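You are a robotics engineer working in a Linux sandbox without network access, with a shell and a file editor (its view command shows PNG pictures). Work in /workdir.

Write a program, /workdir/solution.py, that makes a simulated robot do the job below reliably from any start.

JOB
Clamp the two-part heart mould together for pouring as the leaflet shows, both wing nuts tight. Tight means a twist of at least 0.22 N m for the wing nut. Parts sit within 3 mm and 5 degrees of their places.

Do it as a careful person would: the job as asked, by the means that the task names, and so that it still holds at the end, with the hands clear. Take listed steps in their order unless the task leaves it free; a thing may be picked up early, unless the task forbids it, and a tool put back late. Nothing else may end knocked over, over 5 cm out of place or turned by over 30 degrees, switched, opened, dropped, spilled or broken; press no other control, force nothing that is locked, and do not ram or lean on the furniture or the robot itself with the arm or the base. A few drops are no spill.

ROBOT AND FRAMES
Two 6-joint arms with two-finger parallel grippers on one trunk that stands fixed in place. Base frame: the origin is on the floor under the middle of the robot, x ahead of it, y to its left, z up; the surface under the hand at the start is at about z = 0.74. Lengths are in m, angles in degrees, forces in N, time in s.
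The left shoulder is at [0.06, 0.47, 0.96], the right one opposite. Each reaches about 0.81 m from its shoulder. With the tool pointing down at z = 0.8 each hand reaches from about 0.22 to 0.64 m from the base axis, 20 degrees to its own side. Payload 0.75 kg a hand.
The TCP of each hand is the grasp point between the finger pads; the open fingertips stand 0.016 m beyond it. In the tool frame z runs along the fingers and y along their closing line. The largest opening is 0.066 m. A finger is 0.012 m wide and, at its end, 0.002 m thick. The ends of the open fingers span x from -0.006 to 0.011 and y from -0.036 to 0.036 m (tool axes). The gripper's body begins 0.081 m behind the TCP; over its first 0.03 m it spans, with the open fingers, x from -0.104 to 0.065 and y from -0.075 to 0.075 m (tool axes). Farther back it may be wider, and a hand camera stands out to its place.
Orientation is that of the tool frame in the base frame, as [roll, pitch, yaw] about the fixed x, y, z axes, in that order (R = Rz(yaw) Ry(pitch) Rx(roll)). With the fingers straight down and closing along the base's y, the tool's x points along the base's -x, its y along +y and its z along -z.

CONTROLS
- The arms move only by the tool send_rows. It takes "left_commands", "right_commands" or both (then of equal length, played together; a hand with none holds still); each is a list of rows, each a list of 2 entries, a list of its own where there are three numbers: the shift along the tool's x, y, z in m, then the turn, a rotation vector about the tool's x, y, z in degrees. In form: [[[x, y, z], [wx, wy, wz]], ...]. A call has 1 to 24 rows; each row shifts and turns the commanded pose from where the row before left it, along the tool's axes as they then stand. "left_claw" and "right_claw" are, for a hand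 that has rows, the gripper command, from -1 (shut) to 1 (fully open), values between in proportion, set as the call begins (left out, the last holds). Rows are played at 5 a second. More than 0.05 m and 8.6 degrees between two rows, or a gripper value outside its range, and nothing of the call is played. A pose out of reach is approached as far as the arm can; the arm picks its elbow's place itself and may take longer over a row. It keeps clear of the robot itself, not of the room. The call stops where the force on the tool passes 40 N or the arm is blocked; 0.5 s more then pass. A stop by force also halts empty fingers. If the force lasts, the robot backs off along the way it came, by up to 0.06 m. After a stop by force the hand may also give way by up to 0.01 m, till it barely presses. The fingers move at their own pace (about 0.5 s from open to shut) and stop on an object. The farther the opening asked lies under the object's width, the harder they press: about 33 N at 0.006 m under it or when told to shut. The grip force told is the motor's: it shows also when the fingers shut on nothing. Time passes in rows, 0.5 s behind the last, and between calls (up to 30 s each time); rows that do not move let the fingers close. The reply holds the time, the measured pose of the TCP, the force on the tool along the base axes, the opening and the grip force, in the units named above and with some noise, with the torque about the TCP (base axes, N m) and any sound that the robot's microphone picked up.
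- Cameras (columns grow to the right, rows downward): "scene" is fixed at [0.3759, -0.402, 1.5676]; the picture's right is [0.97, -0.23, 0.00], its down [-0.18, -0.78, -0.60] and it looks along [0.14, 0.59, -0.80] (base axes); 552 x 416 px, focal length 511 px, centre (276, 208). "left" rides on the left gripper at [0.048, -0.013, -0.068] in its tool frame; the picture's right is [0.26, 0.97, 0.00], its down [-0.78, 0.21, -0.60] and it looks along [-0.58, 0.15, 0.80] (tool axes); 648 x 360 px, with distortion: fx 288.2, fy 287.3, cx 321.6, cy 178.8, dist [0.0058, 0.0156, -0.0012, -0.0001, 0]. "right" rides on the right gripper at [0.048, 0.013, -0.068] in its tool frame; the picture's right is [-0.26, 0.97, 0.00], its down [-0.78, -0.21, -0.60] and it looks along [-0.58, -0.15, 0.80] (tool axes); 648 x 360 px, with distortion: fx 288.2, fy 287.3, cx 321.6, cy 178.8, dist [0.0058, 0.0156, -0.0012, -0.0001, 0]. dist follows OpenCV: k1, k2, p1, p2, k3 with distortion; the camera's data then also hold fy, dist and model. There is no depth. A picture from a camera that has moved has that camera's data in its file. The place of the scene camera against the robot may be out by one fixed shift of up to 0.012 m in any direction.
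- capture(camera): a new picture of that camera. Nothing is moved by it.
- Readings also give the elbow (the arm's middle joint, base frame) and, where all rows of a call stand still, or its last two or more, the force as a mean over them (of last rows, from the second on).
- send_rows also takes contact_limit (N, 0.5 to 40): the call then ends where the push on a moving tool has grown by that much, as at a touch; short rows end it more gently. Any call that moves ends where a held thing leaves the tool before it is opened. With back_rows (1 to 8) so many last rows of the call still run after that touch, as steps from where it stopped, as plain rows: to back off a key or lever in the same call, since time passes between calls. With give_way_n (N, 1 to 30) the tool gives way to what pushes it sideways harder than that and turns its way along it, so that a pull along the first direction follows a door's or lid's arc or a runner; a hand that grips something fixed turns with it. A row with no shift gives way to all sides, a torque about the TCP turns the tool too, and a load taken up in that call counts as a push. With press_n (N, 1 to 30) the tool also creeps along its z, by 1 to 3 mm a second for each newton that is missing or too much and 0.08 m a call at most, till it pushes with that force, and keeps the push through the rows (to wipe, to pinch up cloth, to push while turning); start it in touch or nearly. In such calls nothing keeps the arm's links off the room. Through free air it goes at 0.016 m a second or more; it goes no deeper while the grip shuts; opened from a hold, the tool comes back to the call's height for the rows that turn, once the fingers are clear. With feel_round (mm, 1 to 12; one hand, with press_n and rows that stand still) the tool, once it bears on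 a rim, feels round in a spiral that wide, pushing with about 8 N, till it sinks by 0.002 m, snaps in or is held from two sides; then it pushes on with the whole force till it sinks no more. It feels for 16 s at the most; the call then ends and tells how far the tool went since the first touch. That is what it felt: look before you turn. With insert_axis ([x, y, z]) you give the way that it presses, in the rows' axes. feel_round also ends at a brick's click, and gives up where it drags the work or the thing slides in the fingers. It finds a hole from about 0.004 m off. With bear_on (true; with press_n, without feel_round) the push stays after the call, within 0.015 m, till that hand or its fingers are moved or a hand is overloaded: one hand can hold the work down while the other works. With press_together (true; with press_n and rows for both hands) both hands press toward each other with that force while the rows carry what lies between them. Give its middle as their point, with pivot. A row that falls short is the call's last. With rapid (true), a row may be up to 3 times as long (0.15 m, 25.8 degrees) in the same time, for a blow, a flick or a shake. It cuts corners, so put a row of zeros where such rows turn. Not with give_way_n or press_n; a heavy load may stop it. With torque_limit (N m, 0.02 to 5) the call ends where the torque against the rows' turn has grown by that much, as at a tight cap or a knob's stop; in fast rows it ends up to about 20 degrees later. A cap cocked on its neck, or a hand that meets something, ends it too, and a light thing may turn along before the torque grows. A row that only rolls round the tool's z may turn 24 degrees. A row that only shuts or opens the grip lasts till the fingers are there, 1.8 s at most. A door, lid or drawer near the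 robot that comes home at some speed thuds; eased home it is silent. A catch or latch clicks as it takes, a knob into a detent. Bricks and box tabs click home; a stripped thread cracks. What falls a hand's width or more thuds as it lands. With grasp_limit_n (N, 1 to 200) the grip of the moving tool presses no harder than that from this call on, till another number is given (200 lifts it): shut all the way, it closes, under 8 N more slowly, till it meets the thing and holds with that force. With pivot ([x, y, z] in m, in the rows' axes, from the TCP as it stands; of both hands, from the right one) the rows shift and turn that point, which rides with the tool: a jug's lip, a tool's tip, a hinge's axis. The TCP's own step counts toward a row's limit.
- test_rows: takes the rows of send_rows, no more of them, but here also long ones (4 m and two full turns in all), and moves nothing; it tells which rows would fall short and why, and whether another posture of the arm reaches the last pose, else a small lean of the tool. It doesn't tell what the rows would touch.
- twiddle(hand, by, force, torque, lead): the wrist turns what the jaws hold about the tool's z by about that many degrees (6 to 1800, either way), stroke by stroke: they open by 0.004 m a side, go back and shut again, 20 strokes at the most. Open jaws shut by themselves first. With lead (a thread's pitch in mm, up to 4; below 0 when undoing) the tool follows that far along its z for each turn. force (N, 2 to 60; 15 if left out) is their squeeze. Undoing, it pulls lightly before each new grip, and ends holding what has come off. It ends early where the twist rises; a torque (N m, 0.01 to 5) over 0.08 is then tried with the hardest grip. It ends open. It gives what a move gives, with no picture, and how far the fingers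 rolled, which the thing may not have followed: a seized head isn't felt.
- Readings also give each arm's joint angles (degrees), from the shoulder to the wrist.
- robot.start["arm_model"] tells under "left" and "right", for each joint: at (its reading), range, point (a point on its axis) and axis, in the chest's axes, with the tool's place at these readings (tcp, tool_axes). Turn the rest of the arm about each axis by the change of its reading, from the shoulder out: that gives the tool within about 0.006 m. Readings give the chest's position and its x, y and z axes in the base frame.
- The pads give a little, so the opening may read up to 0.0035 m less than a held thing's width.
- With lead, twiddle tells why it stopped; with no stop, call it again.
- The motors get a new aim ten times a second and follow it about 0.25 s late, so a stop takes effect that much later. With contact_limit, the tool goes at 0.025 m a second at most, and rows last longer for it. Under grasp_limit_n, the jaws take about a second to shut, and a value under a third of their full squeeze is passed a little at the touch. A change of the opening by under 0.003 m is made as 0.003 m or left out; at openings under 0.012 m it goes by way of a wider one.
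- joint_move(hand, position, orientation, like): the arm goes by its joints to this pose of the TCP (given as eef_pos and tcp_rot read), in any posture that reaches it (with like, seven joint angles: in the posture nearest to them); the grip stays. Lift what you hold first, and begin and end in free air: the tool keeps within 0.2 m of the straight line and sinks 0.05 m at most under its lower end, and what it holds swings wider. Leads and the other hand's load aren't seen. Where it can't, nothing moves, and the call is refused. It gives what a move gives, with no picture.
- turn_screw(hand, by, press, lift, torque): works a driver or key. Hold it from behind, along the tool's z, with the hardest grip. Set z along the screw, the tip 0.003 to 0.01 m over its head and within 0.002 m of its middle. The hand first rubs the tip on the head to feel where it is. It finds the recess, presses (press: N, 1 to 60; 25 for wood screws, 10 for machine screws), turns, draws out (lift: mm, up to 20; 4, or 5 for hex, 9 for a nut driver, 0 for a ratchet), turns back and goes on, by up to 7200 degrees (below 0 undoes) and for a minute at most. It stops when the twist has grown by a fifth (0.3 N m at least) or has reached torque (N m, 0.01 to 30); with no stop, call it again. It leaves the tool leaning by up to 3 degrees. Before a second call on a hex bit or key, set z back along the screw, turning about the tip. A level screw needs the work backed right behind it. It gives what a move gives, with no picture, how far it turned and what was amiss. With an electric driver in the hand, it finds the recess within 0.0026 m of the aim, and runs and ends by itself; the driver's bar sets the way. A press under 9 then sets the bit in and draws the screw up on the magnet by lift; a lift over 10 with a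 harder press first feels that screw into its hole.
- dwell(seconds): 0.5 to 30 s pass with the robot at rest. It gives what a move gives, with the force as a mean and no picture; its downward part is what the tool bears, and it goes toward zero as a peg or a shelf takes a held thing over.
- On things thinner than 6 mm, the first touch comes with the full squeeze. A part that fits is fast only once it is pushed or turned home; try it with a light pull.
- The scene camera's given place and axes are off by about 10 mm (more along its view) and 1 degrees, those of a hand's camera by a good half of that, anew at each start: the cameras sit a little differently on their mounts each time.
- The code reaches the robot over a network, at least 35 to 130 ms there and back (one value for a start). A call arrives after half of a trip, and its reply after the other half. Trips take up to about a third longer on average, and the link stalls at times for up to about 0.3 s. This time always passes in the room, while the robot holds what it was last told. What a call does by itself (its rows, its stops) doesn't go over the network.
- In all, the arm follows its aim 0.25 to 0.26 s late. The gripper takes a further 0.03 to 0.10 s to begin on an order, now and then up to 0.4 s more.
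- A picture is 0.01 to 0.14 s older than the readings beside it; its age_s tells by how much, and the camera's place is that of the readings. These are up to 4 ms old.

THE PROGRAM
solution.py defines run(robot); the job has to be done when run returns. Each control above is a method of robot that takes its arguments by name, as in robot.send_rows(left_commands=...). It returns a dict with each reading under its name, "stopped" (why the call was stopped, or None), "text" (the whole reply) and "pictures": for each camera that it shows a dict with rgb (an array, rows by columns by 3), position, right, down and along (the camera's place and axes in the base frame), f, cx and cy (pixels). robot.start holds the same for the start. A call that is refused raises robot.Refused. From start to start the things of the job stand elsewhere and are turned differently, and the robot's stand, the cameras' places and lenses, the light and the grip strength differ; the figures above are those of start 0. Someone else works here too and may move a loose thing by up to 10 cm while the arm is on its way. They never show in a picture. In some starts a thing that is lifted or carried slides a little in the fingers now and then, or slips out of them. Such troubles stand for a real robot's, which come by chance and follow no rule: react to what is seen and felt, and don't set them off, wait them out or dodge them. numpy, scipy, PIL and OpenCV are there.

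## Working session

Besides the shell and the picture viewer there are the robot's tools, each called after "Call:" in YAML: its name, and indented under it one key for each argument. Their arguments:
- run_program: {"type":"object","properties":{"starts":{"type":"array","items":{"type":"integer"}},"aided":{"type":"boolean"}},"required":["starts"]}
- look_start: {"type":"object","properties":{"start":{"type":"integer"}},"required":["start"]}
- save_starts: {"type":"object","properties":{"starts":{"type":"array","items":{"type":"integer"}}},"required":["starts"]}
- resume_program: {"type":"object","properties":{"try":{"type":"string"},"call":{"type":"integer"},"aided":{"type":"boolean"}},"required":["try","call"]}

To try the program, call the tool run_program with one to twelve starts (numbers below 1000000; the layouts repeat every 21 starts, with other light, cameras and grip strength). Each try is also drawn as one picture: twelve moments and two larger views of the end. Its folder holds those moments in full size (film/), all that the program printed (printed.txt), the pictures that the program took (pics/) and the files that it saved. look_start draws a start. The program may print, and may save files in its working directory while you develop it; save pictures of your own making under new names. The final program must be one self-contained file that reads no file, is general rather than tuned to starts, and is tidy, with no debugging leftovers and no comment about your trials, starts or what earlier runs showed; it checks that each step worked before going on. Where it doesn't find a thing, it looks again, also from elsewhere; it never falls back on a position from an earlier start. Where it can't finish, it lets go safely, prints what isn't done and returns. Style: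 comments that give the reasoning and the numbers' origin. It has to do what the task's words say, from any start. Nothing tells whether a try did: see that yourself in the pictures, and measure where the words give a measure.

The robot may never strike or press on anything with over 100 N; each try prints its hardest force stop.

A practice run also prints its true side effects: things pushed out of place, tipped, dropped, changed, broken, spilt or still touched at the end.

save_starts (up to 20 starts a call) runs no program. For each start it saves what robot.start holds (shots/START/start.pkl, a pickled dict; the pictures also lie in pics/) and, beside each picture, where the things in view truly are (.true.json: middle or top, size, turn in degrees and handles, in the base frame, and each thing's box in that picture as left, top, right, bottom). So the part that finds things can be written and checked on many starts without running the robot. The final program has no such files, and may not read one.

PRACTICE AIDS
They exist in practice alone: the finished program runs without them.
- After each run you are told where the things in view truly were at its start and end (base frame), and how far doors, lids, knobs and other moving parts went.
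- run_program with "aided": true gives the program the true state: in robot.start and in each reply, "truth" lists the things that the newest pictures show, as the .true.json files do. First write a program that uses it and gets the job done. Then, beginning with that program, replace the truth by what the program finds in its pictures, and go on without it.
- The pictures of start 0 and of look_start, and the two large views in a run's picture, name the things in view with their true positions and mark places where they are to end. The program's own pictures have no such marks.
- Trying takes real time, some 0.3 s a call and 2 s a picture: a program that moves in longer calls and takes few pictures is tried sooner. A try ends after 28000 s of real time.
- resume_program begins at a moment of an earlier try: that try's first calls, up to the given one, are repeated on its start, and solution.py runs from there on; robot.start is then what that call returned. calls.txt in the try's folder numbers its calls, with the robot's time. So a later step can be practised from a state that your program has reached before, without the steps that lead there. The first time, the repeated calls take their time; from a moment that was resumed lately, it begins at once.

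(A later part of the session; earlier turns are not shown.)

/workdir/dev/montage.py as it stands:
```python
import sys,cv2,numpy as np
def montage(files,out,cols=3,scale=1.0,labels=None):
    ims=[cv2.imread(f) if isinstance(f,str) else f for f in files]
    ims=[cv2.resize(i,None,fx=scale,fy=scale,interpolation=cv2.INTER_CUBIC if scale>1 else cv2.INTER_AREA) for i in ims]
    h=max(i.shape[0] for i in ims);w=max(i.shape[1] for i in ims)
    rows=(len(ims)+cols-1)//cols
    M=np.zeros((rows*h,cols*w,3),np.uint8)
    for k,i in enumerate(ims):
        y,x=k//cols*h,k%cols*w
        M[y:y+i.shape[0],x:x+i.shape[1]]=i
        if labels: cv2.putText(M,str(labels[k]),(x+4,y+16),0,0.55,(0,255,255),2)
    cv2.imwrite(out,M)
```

```bash
cd /workdir && tail -n +27 runs/005_start13/printed.txt | cut -c1-220; head -20 runs/005_start13/calls.txt | cut -c1-200; ls runs/005_start13/pics; python3 -c "
import sys,glob;sys.path.insert(0,'dev')
from montage import *
f=sorted(glob.glob('runs/005_start13/pics/*.png'))[3:]
montage(f[:6],'view/m1.png',2,1.5,[x[-14:] for x in f])
montage(f[6:12],'view/m2.png',2,1.5,[x[-14:] for x in f[6:]])
montage(f[12:],'view/m3.png',2,1.2,[x[-14:] for x in f[12:]])
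"
```

```text
send_rows zero t=2.0 right pos=[0.3138, -0.1621, 1.0651] rot=[-179.3, -0.5, -179.8] F=[0.0, -0.1, -0.8] T=[0.08, -0.08, 0.0] w=0.066 gf=0.1 stop=None pics=[] real=0.97
send_rows  t=4.1 left pos=[0.3306, 0.327, 0.9984] rot=[-180.0, -0.3, -180.0] F=[6.6, -3.4, 1.3] T=[0.18, 0.16, -0.01] w=0.066 gf=0.0 stop=None pics=[] real=1.55
    err [ 0.6 -3.  -1.6] [-0.   0.3  0. ]
send_rows  t=6.3 right pos=[0.4487, -0.2102, 0.9009] rot=[-179.8, -0.4, 179.6] F=[-7.9, -5.8, -0.4] T=[-0.2, 0.06, 0.02] w=0.066 gf=0.0 stop=None pics=[] real=1.39
    err [-2.3 -1.2  0.9] [-0.1986  0.4007 -0.3993]
capture  t=6.3 right pos=[0.4487, -0.2102, 0.9009] rot=[-179.8, -0.4, 179.6] F=[-7.9, -5.8, -0.4] T=[-0.2, 0.06, 0.02] w=0.066 gf=0.0 stop=None pics=['right'] real=1.39
taken
[{'name': 'clamp base', 'centre': [0.514, 0.022, 0.774], 'size': [0.194, 0.09, 0.069], 'yaw': -102.0, 'tilt': 0, 'foot_top_z': [0.74, 0.809]}, {'name': 'pink mould half', 'centre': [0.45, 0.191, 0.75], 'size': [0.118, 0.
send_rows zero t=7.7 right pos=[0.4492, -0.2098, 0.9007] rot=[-179.9, -0.4, 179.6] F=[-7.2, -4.9, 0.6] T=[-0.19, 0.12, 0.02] w=0.066 gf=0.1 stop=None pics=[] real=0.76
send_rows  t=9.1 right pos=[0.4555, -0.2055, 0.8049] rot=[179.3, 0.5, -179.9] F=[2.8, 1.4, 3.5] T=[-0.16, 0.11, 0.04] w=0.066 gf=0.0 stop=None pics=[] real=0.86
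    err [4.5 3.5 4.9] [ 0.7004 -0.4994  0.1031]
capture nut t=9.1 right pos=[0.4555, -0.2055, 0.8049] rot=[179.3, 0.5, -179.9] F=[2.8, 1.4, 3.5] T=[-0.16, 0.11, 0.04] w=0.066 gf=0.0 stop=None pics=['right'] real=0.95
send_rows  t=10.6 right pos=[0.4481, -0.211, 0.7803] rot=[-179.3, -25.2, -179.9] F=[-10.5, -5.2, 2.8] T=[-0.03, -0.17, 0.0] w=0.066 gf=0.1 stop=None pics=[] real=1.15
    err [-2.9 -2.  -4.7] [-0.6341  0.1994  0.3969]
capture nut t=10.6 right pos=[0.4481, -0.211, 0.7803] rot=[-179.3, -25.2, -179.9] F=[-10.5, -5.2, 2.8] T=[-0.03, -0.17, 0.0] w=0.066 gf=0.1 stop=None pics=['right'] real=1.03
send_rows  t=13.6 right pos=[0.4512, -0.2097, 0.7911] rot=[179.3, -0.7, -110.6] F=[8.6, 5.6, -3.8] T=[-0.14, 0.07, 0.01] w=0.066 gf=0.0 stop=None pics=[] real=2.49
    err [ 0.2 -0.7 -8.9] [-0.4137  0.8994 -0.6043]
capture nut t=13.6 right pos=[0.4512, -0.2097, 0.7911] rot=[179.3, -0.7, -110.6] F=[8.6, 5.6, -3.8] T=[-0.14, 0.07, 0.01] w=0.066 gf=0.0 stop=None pics=['right'] real=1.39
send_rows  t=16.4 right pos=[0.4474, -0.2118, 0.8652] rot=[-179.7, -0.6, -179.4] F=[1.1, -0.1, -6.5] T=[0.02, -0.24, 0.07] w=0.066 gf=0.1 stop=None pics=[] real=1.71
    err [-3.6 -2.8 -4.8] [-0.3031  0.5984  0.6016]
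send_rows  t=17.8 right pos=[0.531, -0.25, 0.8442] rot=[179.2, 1.1, 179.8] F=[-10.4, -5.4, -1.1] T=[0.03, -0.23, 0.0] w=0.066 gf=0.0 stop=None pics=[] real=1.00
    err [ 1.   3.  14.2] [ 0.7981 -1.1014 -0.1923]
capture pins t=17.8 right pos=[0.531, -0.25, 0.8442] rot=[179.2, 1.1, 179.8] F=[-10.4, -5.4, -1.1] T=[0.03, -0.23, 0.0] w=0.066 gf=0.0 stop=None pics=['right'] real=1.04
send_rows  t=19.0 right pos=[0.5276, -0.252, 0.8641] rot=[-179.7, -1.1, -180.0] F=[-0.2, 0.5, -5.2] T=[0.16, -0.15, -0.01] w=0.066 gf=0.1 stop=None pics=[] real=0.65
    err [ -2.4   1.  -15.9] [-0.3     1.1     0.0029]
send_rows  t=21.0 right pos=[0.3691, -0.1319, 0.8857] rot=[-179.2, 0.4, -150.0] F=[8.4, 8.3, -1.5] T=[-0.14, 0.2, -0.07] w=0.066 gf=0.2 stop=None pics=[] real=1.89
    err [4.1 0.1 5.7] [-0.4928 -0.7464 -0.0028]
send_rows  t=22.1 right pos=[0.3686, -0.1298, 0.8431] rot=[179.8, 1.6, -150.0] F=[0.8, 2.4, 4.3] T=[-0.17, 0.05, 0.03] w=0.066 gf=0.1 stop=None pics=[] real=0.87
    err [ 3.6  2.2 13.1] [ 0.9732 -1.2856  0.0028]
capture funnel t=22.1 right pos=[0.3686, -0.1298, 0.8431] rot=[179.8, 1.6, -150.0] F=[0.8, 2.4, 4.3] T=[-0.17, 0.05, 0.03] w=0.066 gf=0.1 stop=None pics=['right'] real=1.15
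send_rows  t=23.2 right pos=[0.3956, -0.1345, 0.8745] rot=[-180.0, -0.4, -150.2] F=[-6.6, -7.1, -0.3] T=[0.13, -0.07, -0.06] w=0.066 gf=0.0 stop=None pics=[] real=0.91
    err [-4.4 -2.5 -5.5] [-0.1994  0.3468 -0.2   ]
send_rows  t=25.0 right pos=[0.4726, -0.0442, 0.8782] rot=[179.9, -0.3, -141.5] F=[-5.9, -5.8, 1.1] T=[0.13, -0.14, -0.03] w=0.066 gf=0.0 stop=None pics=[] real=1.47
    err [ -7.4 -14.2  -1.8] [-0.1124  0.2956 -1.5003]
capture base t=25.0 right pos=[0.4726, -0.0442, 0.8782] rot=[179.9, -0.3, -141.5] F=[-5.9, -5.8, 1.1] T=[0.13, -0.14, -0.03] w=0.066 gf=0.0 stop=None pics=['right'] real=1.72
send_rows  t=26.8 right pos=[0.4867, -0.0514, 0.8601] rot=[179.8, 0.0, -166.4] F=[0.2, 0.8, 2.1] T=[-0.2, 0.11, 0.02] w=0.066 gf=0.1 stop=None pics=[] real=1.46
    err [-13.3   3.6  10.1] [ 0.1991  0.0237 13.6   ]
capture base t=26.8 right pos=[0.4867, -0.0514, 0.8601] rot=[179.8, 0.0, -166.4] F=[0.2, 0.8, 2.1] T=[-0.2, 0.11, 0.02] w=0.066 gf=0.1 stop=None pics=['right'] real=1.26
send_rows  t=28.4 right pos=[0.4987, -0.0586, 0.8185] rot=[-179.0, 18.8, -179.8] F=[12.2, 13.9, -3.5] T=[-0.03, 0.14, -0.06] w=0.066 gf=0.1 stop=None pics=[] real=1.30
    err [ -1.3  -3.6 -16.5] [-0.9453  1.1983 -0.1322]
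capture base t=28.4 right pos=[0.4987, -0.0586, 0.8185] rot=[-179.0, 18.8, -179.8] F=[12.2, 13.9, -3.5] T=[-0.03, 0.14, -0.06] w=0.066 gf=0.1 stop=None pics=['right'] real=1.37
send_rows  t=30.0 right pos=[0.5003, -0.0994, 0.9141] rot=[179.5, 1.4, 179.6] F=[-12.7, -11.4, -2.4] T=[0.04, -0.12, -0.03] w=0.066 gf=0.1 stop=None pics=[] real=1.24
    err [ 0.3  0.6 14.1] [ 0.4951 -1.4017 -0.3939]
send_rows  t=31.3 right pos=[0.5374, -0.0843, 0.8844] rot=[178.8, 6.4, -174.3] F=[-6.1, -4.2, 1.2] T=[0.14, -0.11, 0.03] w=0.066 gf=0.1 stop=None pics=[] real=1.73
    err [-62.6 -18.3  44.4] [-0.3844  8.6809 -9.0592]
capture bar t=31.3 right pos=[0.5374, -0.0843, 0.8844] rot=[178.8, 6.4, -174.3] F=[-6.1, -4.2, 1.2] T=[0.14, -0.11, 0.03] w=0.066 gf=0.1 stop=None pics=['right'] real=1.01
send_rows  t=34.6 right pos=[0.3531, -0.2996, 0.9971] rot=[179.8, 0.5, -179.8] F=[7.7, 4.5, 0.5] T=[0.05, -0.24, 0.02] w=0.066 gf=0.0 stop=None pics=[] real=1.80
    err [ 3.1  0.4 -2.9] [ 0.2009 -0.4996  0.2009]
send_rows  t=36.8 left pos=[0.4501, 0.1939, 0.8519] rot=[179.9, 0.0, -170.1] F=[-7.3, 4.9, -0.6] T=[-0.06, -0.15, -0.06] w=0.066 gf=0.1 stop=None pics=[] real=1.40
    err [0.1 2.9 1.9] [ 0.0985  0.0173 -0.1   ]
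capture pink t=36.8 left pos=[0.4501, 0.1939, 0.8519] rot=[179.9, 0.0, -170.1] F=[-7.3, 4.9, -0.6] T=[-0.06, -0.15, -0.06] w=0.066 gf=0.1 stop=None pics=['left'] real=1.20
send_rows  t=40.2 left pos=[0.454, 0.1886, 0.8147] rot=[179.8, 0.5, 100.4] F=[1.2, -1.7, 3.4] T=[0.2, 0.15, -0.03] w=0.066 gf=0.1 stop=None pics=[] real=1.84
    err [ 4.  -2.4  4.7] [-0.4567 -0.2854  0.4009]
capture pink t=40.2 left pos=[0.454, 0.1886, 0.8147] rot=[179.8, 0.5, 100.4] F=[1.2, -1.7, 3.4] T=[0.2, 0.15, -0.03] w=0.066 gf=0.1 stop=None pics=['left'] real=1.00
send_rows  t=42.8 left pos=[0.4452, 0.1942, 0.8341] rot=[179.5, -1.5, 159.5] F=[4.0, -2.6, -5.1] T=[0.01, -0.13, -0.07] w=0.066 gf=0.1 stop=None pics=[] real=1.43
    err [ -4.8   3.2 -15.9] [ 0.9882  1.2342 -0.5065]
send_rows  t=44.4 left pos=[0.5709, 0.2188, 0.8336] rot=[-179.2, 0.7, 179.9] F=[-13.2, 7.1, 0.5] T=[0.0, -0.17, -0.03] w=0.066 gf=0.1 stop=None pics=[] real=1.44
    err [ 0.9 -1.2 13.6] [-0.8006 -0.6993 -0.1049]
capture blue t=44.4 left pos=[0.5709, 0.2188, 0.8336] rot=[-179.2, 0.7, 179.9] F=[-13.2, 7.1, 0.5] T=[0.0, -0.17, -0.03] w=0.066 gf=0.1 stop=None pics=['left'] real=0.95
send_rows  t=46.4 left pos=[0.5495, 0.0977, 0.9466] rot=[179.6, 19.7, -180.0] F=[-10.9, 9.3, -2.8] T=[-0.16, -0.07, -0.12] w=0.066 gf=0.1 stop=None pics=[] real=1.20
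    err [-0.5 -2.3 -3.4] [0.3762 0.3    0.1358]
capture leaflet t=46.4 left pos=[0.5495, 0.0977, 0.9466] rot=[179.6, 19.7, -180.0] F=[-10.9, 9.3, -2.8] T=[-0.16, -0.07, -0.12] w=0.066 gf=0.1 stop=None pics=['left'] real=0.91
send_rows close t=48.0 left pos=[0.5502, 0.0977, 0.9481] rot=[179.6, 19.8, 180.0] F=[-8.5, 7.0, -1.7] T=[0.06, -0.04, 0.03] w=0.033 gf=0.0 stop=None pics=[] real=0.84
capture half t=48.0 left pos=[0.5502, 0.0977, 0.9481] rot=[179.6, 19.8, 180.0] F=[-8.5, 7.0, -1.7] T=[0.06, -0.04, 0.03] w=0.033 gf=0.0 stop=None pics=['left'] real=1.08
send_rows close t=49.5 left pos=[0.5503, 0.0977, 0.9482] rot=[179.6, 19.8, 180.0] F=[-9.8, 8.5, -2.3] T=[0.06, -0.01, 0.01] w=0.0 gf=24.5 stop=None pics=[] real=0.75
capture shut t=49.5 left pos=[0.5503, 0.0977, 0.9482] rot=[179.6, 19.8, 180.0] F=[-9.8, 8.5, -2.3] T=[0.06, -0.01, 0.01] w=0.0 gf=24.5 stop=None pics=['left'] real=0.82
capture  t=49.5 right pos=[0.3508, -0.3012, 0.9965] rot=[-180.0, 0.1, -179.8] F=[2.5, 1.8, -1.3] T=[-0.03, -0.1, 0.03] w=0.066 gf=0.0 stop=None pics=['scene'] real=0.74
{'stopped': None, 'text': 'left hand would fall short: row 1 (row 1: the arm is stretched; short by 0.387 m and 0.0 degrees; no clear posture reaches the last pose from here)', 'left hand would fall short': 'row 1 (row 1
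1 0.8 s send_rows
2 2.0 s send_rows
3 4.1 s send_rows
4 6.3 s send_rows
5 6.5 s capture
6 7.7 s send_rows
7 9.1 s send_rows
8 9.2 s capture
9 10.6 s send_rows
10 10.8 s capture
11 13.6 s send_rows
12 13.7 s capture
13 16.4 s send_rows
14 17.8 s send_rows
15 17.9 s capture
16 19.0 s send_rows
17 21.0 s send_rows
18 22.1 s send_rows
19 22.2 s capture
20 23.2 s send_rows
000_left.json
000_left.png
000_right.json
000_right.png
000_scene.json
000_scene.png
006_right.json
006_right.png
009_right.json
009_right.png
011_right.json
011_right.png
014_right.json
014_right.png
017_right.json
017_right.png
022_right.json
022_right.png
026_right.json
026_right.png
028_right.json
028_right.png
030_right.json
030_right.png
034_right.json
034_right.png
038_left.json
038_left.png
040_left.json
040_left.png
044_left.json
044_left.png
046_left.json
046_left.png
049_left.json
049_left.png
051_left.json
051_left.png
052_scene.json
052_scene.png
```

View /workdir/view/m1.png

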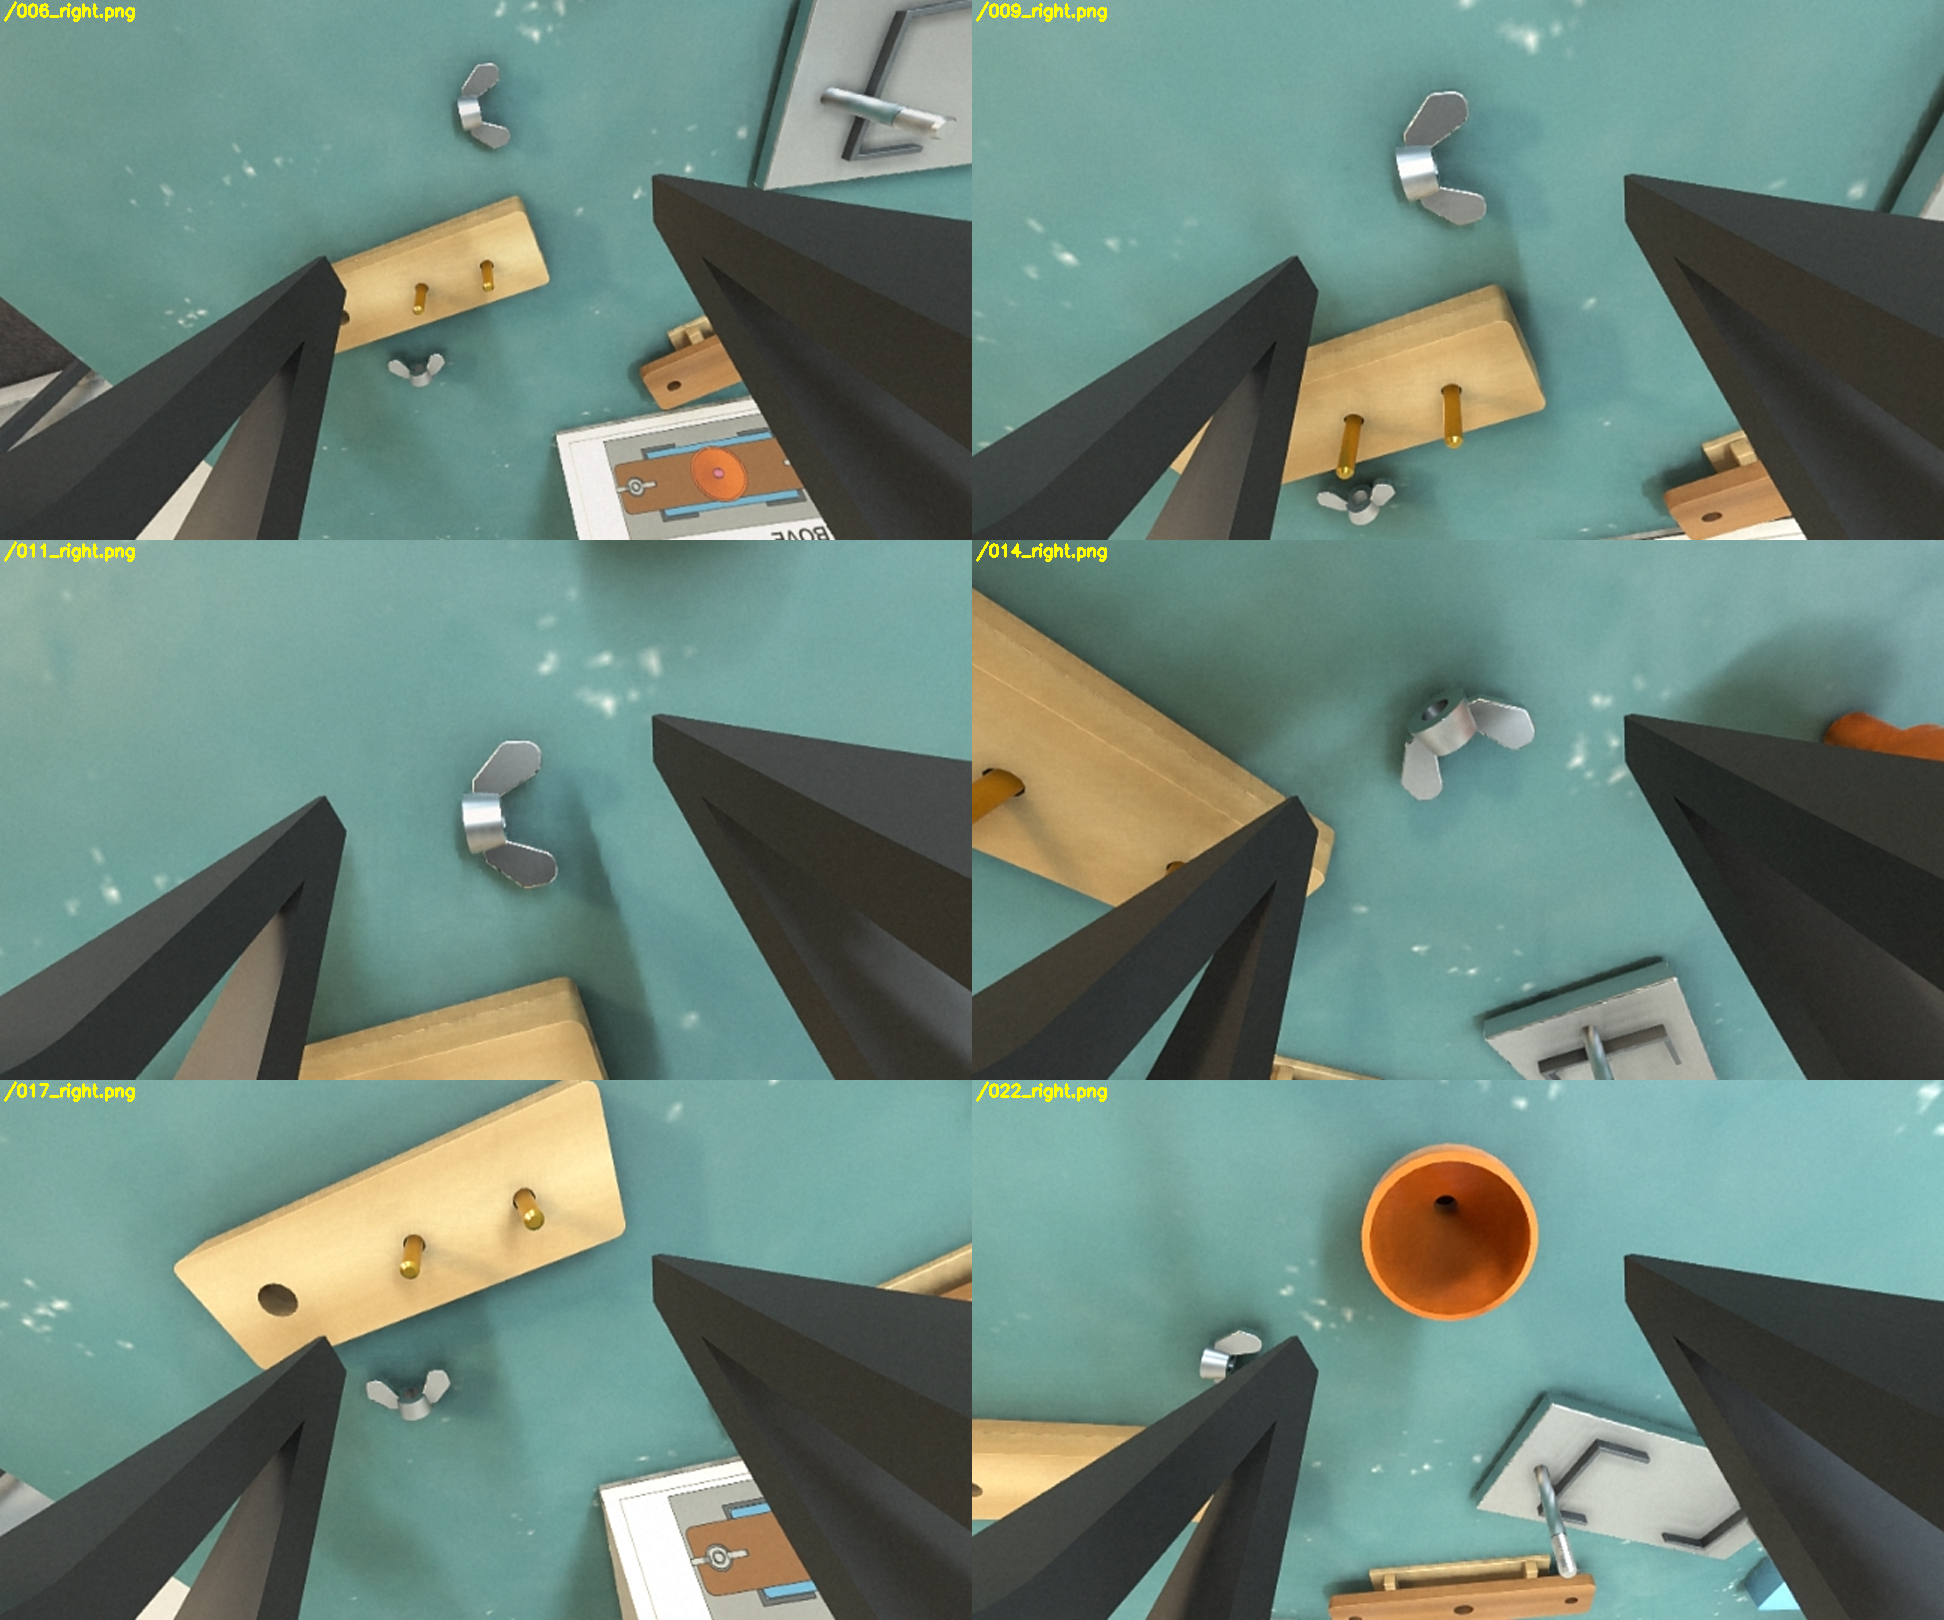

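View /workdir/view/m2.png

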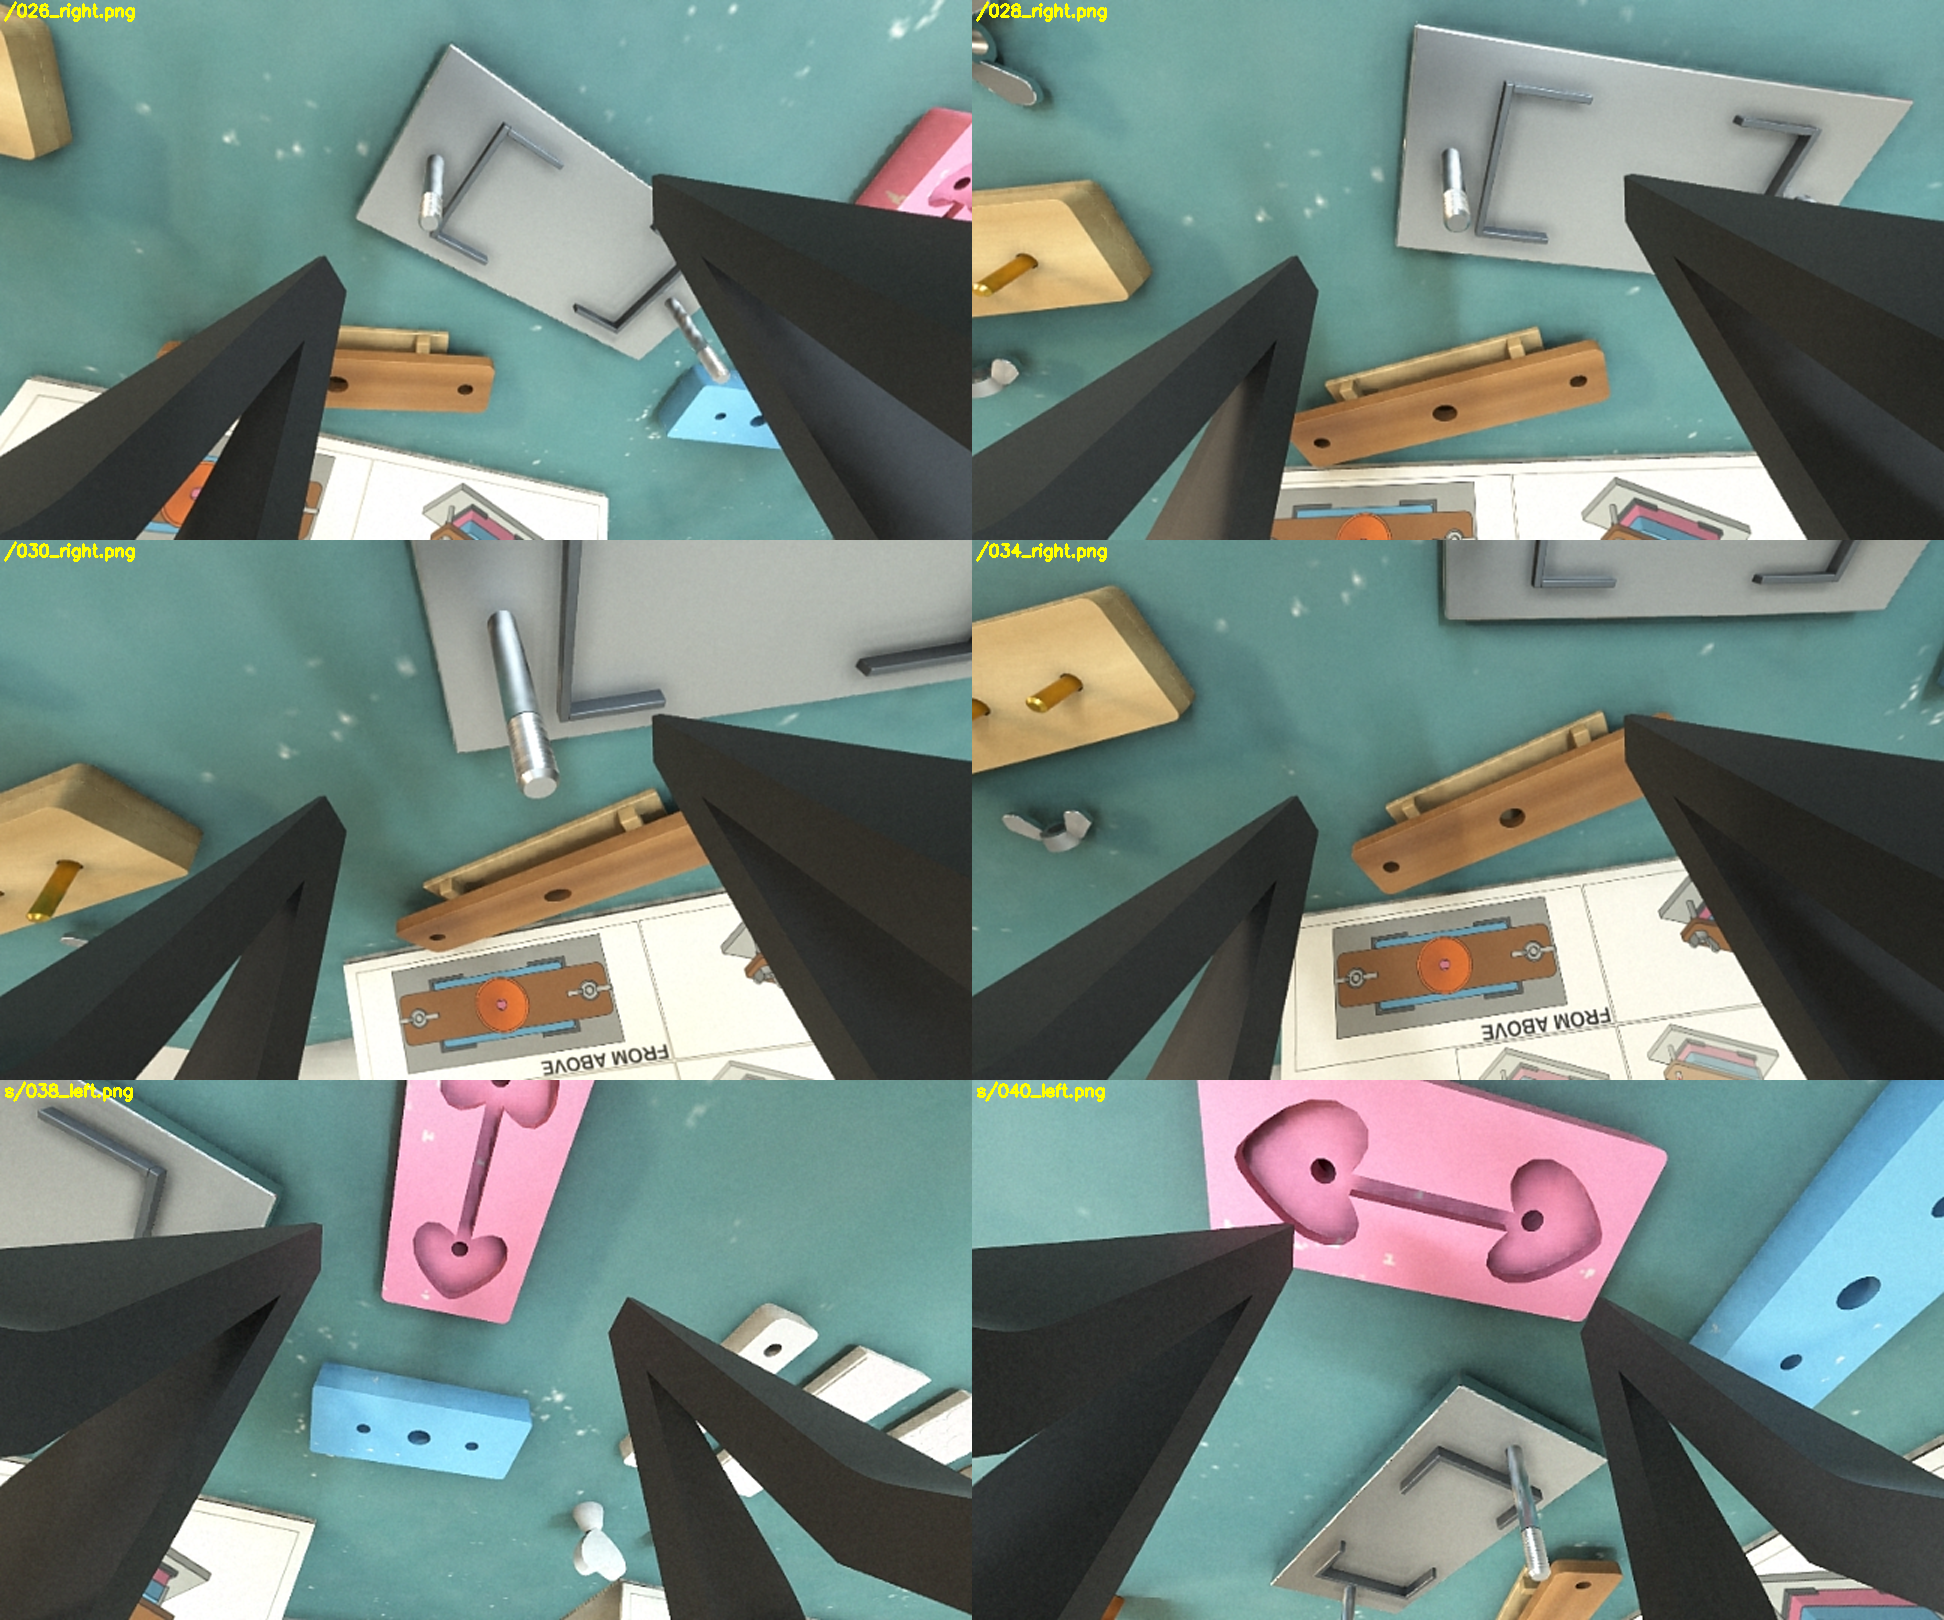

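View /workdir/view/m3.png

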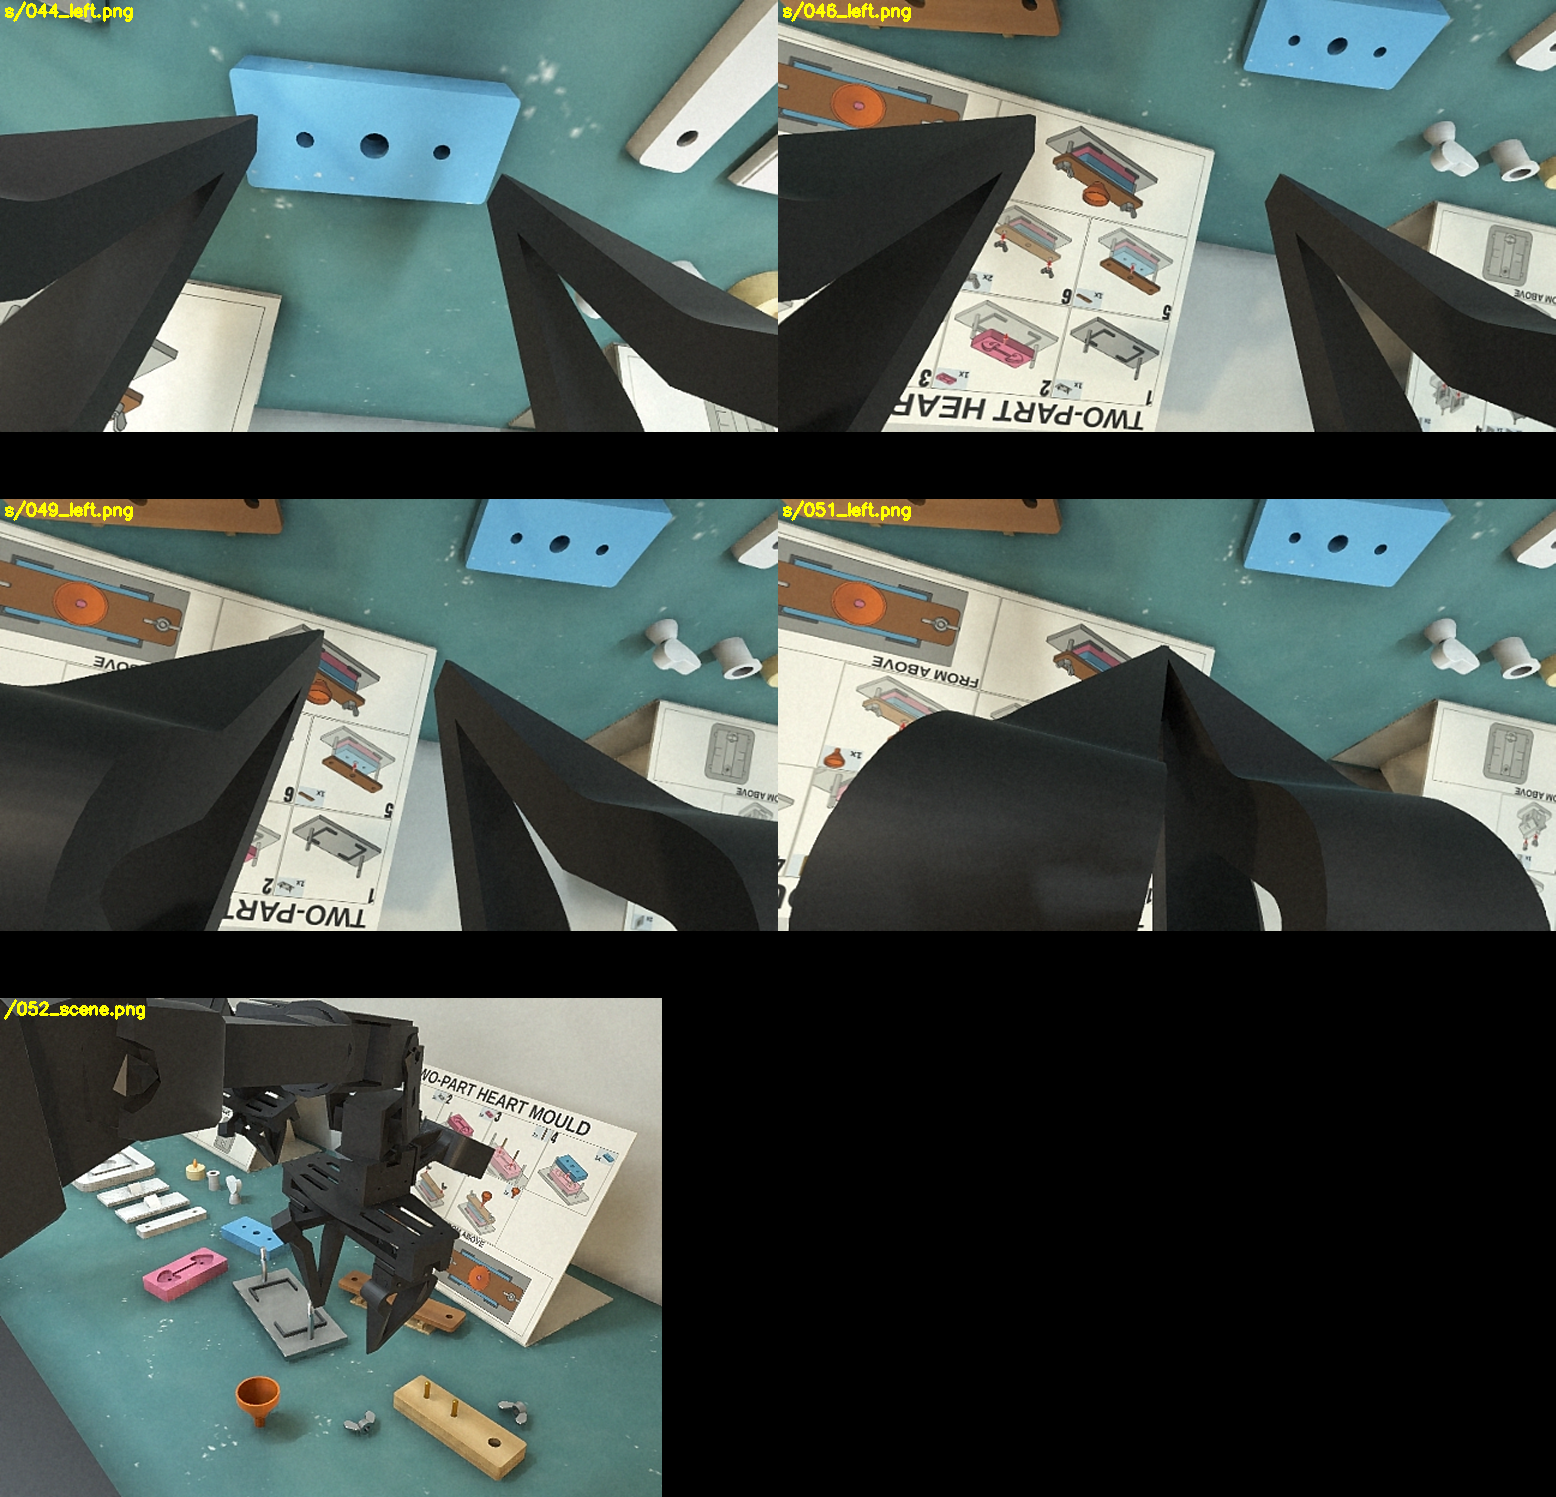

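```bash
cd /workdir && python3 - <<'E'
import sys;sys.path.insert(0,'dev')
from montage import *
P='runs/005_start13/pics/'
def crop(n,x,y,w=130,h=110,s=5):
    i=cv2.imread(P+n+'.png');return cv2.resize(i[y:y+h,x:x+w],None,fx=s,fy=s,interpolation=cv2.INTER_CUBIC)
montage([crop('011_right',275,128),crop('014_right',260,80),crop('030_right',320,75),crop('030_right',518,30),crop('040_left',160,5),crop('017_right',250,50)],'view/a.png',3)
E
python3 - <<'E'
import json,numpy as np
L=np.array([.06,.47]);R=np.array([.06,-.47])
lay={}
for i in range(21):
    T={}
    for c in ['scene','left','right']:
        for t in json.load(open(f'/workdir/shots/{i}/pics/000_{c}.true.json'))['things']:
            T[(t['name'],tuple(t['centre']))]=t
    lay[i]=[t for k,t in sorted(T.items())]
    s=f'{i:2d} '
    for k,t in sorted(T.items()):
        if 'cottage' in k[0] or 'rest' in k[0] or 'block' in k[0]: continue
        p=np.array(t['centre'][:2]);d=lambda p:f"{np.linalg.norm(p-L)*100:.0f}/{np.linalg.norm(p-R)*100:.0f}"
        n=k[0].replace('clamp ','').replace('core ','').replace('wing ','').replace('pouring ','')[:4]
        s+=f"{n} {d(p)} "
        if n=='base':
            u=np.array([np.cos(np.radians(t['yaw'])),np.sin(np.radians(t['yaw']))])*.078
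            s+=f"[{d(p+u)} {d(p-u)}] "
    print(s)
json.dump(lay,open('/workdir/dev/layouts.json','w'))
E
```

```text
 0 blue 52/94 bar 66/75 base 54/74 [60/68 49/80] pin 78/58 pin 75/62 pink 50/64 funn 66/54 nut 58/53 nut 87/65 
 1 blue 56/86 bar 74/72 base 53/56 [46/58 60/56] pink 37/75 funn 95/46 nut 84/28 nut 58/75 
 2 blue 58/92 bar 68/72 base 61/59 [56/66 67/53] pin 82/60 pin 79/63 pink 45/82 funn 79/45 nut 55/49 nut 92/46 
 3 blue 63/88 bar 85/66 base 66/65 [71/59 62/71] pin 85/51 pin 82/54 pink 48/78 funn 84/39 nut 58/52 nut 70/42 
 4 blue 63/78 bar 85/64 base 65/47 [62/43 70/52] pink 48/77 funn 78/40 nut 58/61 nut 97/46 
 5 blue 42/86 bar 68/74 base 58/59 [59/66 58/52] pin 82/57 pin 79/60 pink 36/73 funn 75/32 nut 94/53 nut 81/68 
 6 blue 54/82 bar 68/73 base 59/58 [63/50 56/65] pin 82/59 pin 79/61 pink 37/84 funn 92/63 nut 83/43 nut 79/48 
 7 blue 62/83 bar 80/68 base 63/56 [60/50 67/62] pin 91/55 pin 88/57 pink 46/68 funn 90/39 nut 74/49 nut 101/61 
 8 blue 57/87 bar 67/76 base 63/57 [56/55 70/59] pin 83/60 pin 80/62 pink 50/68 funn 77/35 nut 84/50 nut 89/66 
 9 blue 60/93 bar 59/76 base 64/49 [61/56 68/41] pin 78/63 pin 75/66 pink 43/85 funn 85/50 nut 43/71 nut 66/63 
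10 blue 56/85 bar 65/69 base 53/56 [46/63 60/50] pin 80/60 pin 83/58 pink 40/78 funn 88/67 nut 70/45 nut 81/47 
11 blue 61/82 bar 81/69 base 60/51 [64/56 56/48] pin 89/52 pin 86/55 pink 42/75 funn 73/59 nut 84/44 nut 97/65 
12 blue 59/85 bar 76/71 base 61/61 [67/65 55/57] pin 90/50 pin 94/49 pink 45/75 funn 71/49 nut 76/31 nut 79/59 
13 blue 59/87 bar 79/71 base 64/67 [68/60 60/74] pin 85/53 pin 88/51 pink 48/77 funn 67/46 nut 78/47 nut 94/56 
14 blue 59/89 bar 72/74 base 59/61 [51/62 66/61] pin 89/62 pin 87/64 pink 45/79 funn 84/44 nut 73/46 nut 83/53 
15 blue 64/76 bar 77/67 base 61/51 [68/50 53/54] pin 90/63 pin 93/61 pink 51/72 funn 80/34 nut 78/53 nut 102/54 
16 blue 54/89 bar 73/74 base 64/56 [59/51 70/61] pin 83/54 pink 34/78 funn 96/51 nut 86/64 nut 97/70 
17 blue 67/92 bar 79/72 base 64/58 [56/62 71/54] pin 92/68 pin 95/67 pink 49/72 funn 82/50 nut 82/40 nut 92/37 
18 blue 60/104 bar 56/81 base 40/76 [36/71 45/81] pin 74/68 pin 77/66 pink 36/95 funn 74/51 nut 61/51 nut 55/72 
19 blue 52/77 bar 74/73 base 66/46 [66/54 67/39] pin 88/61 pin 91/60 pink 47/60 funn 77/34 nut 92/40 nut 88/50 
20 blue 54/94 bar 65/78 base 54/65 [52/72 57/57] pin 78/59 pin 76/61 pink 40/85 funn 103/71 nut 66/52 nut 88/53 
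```

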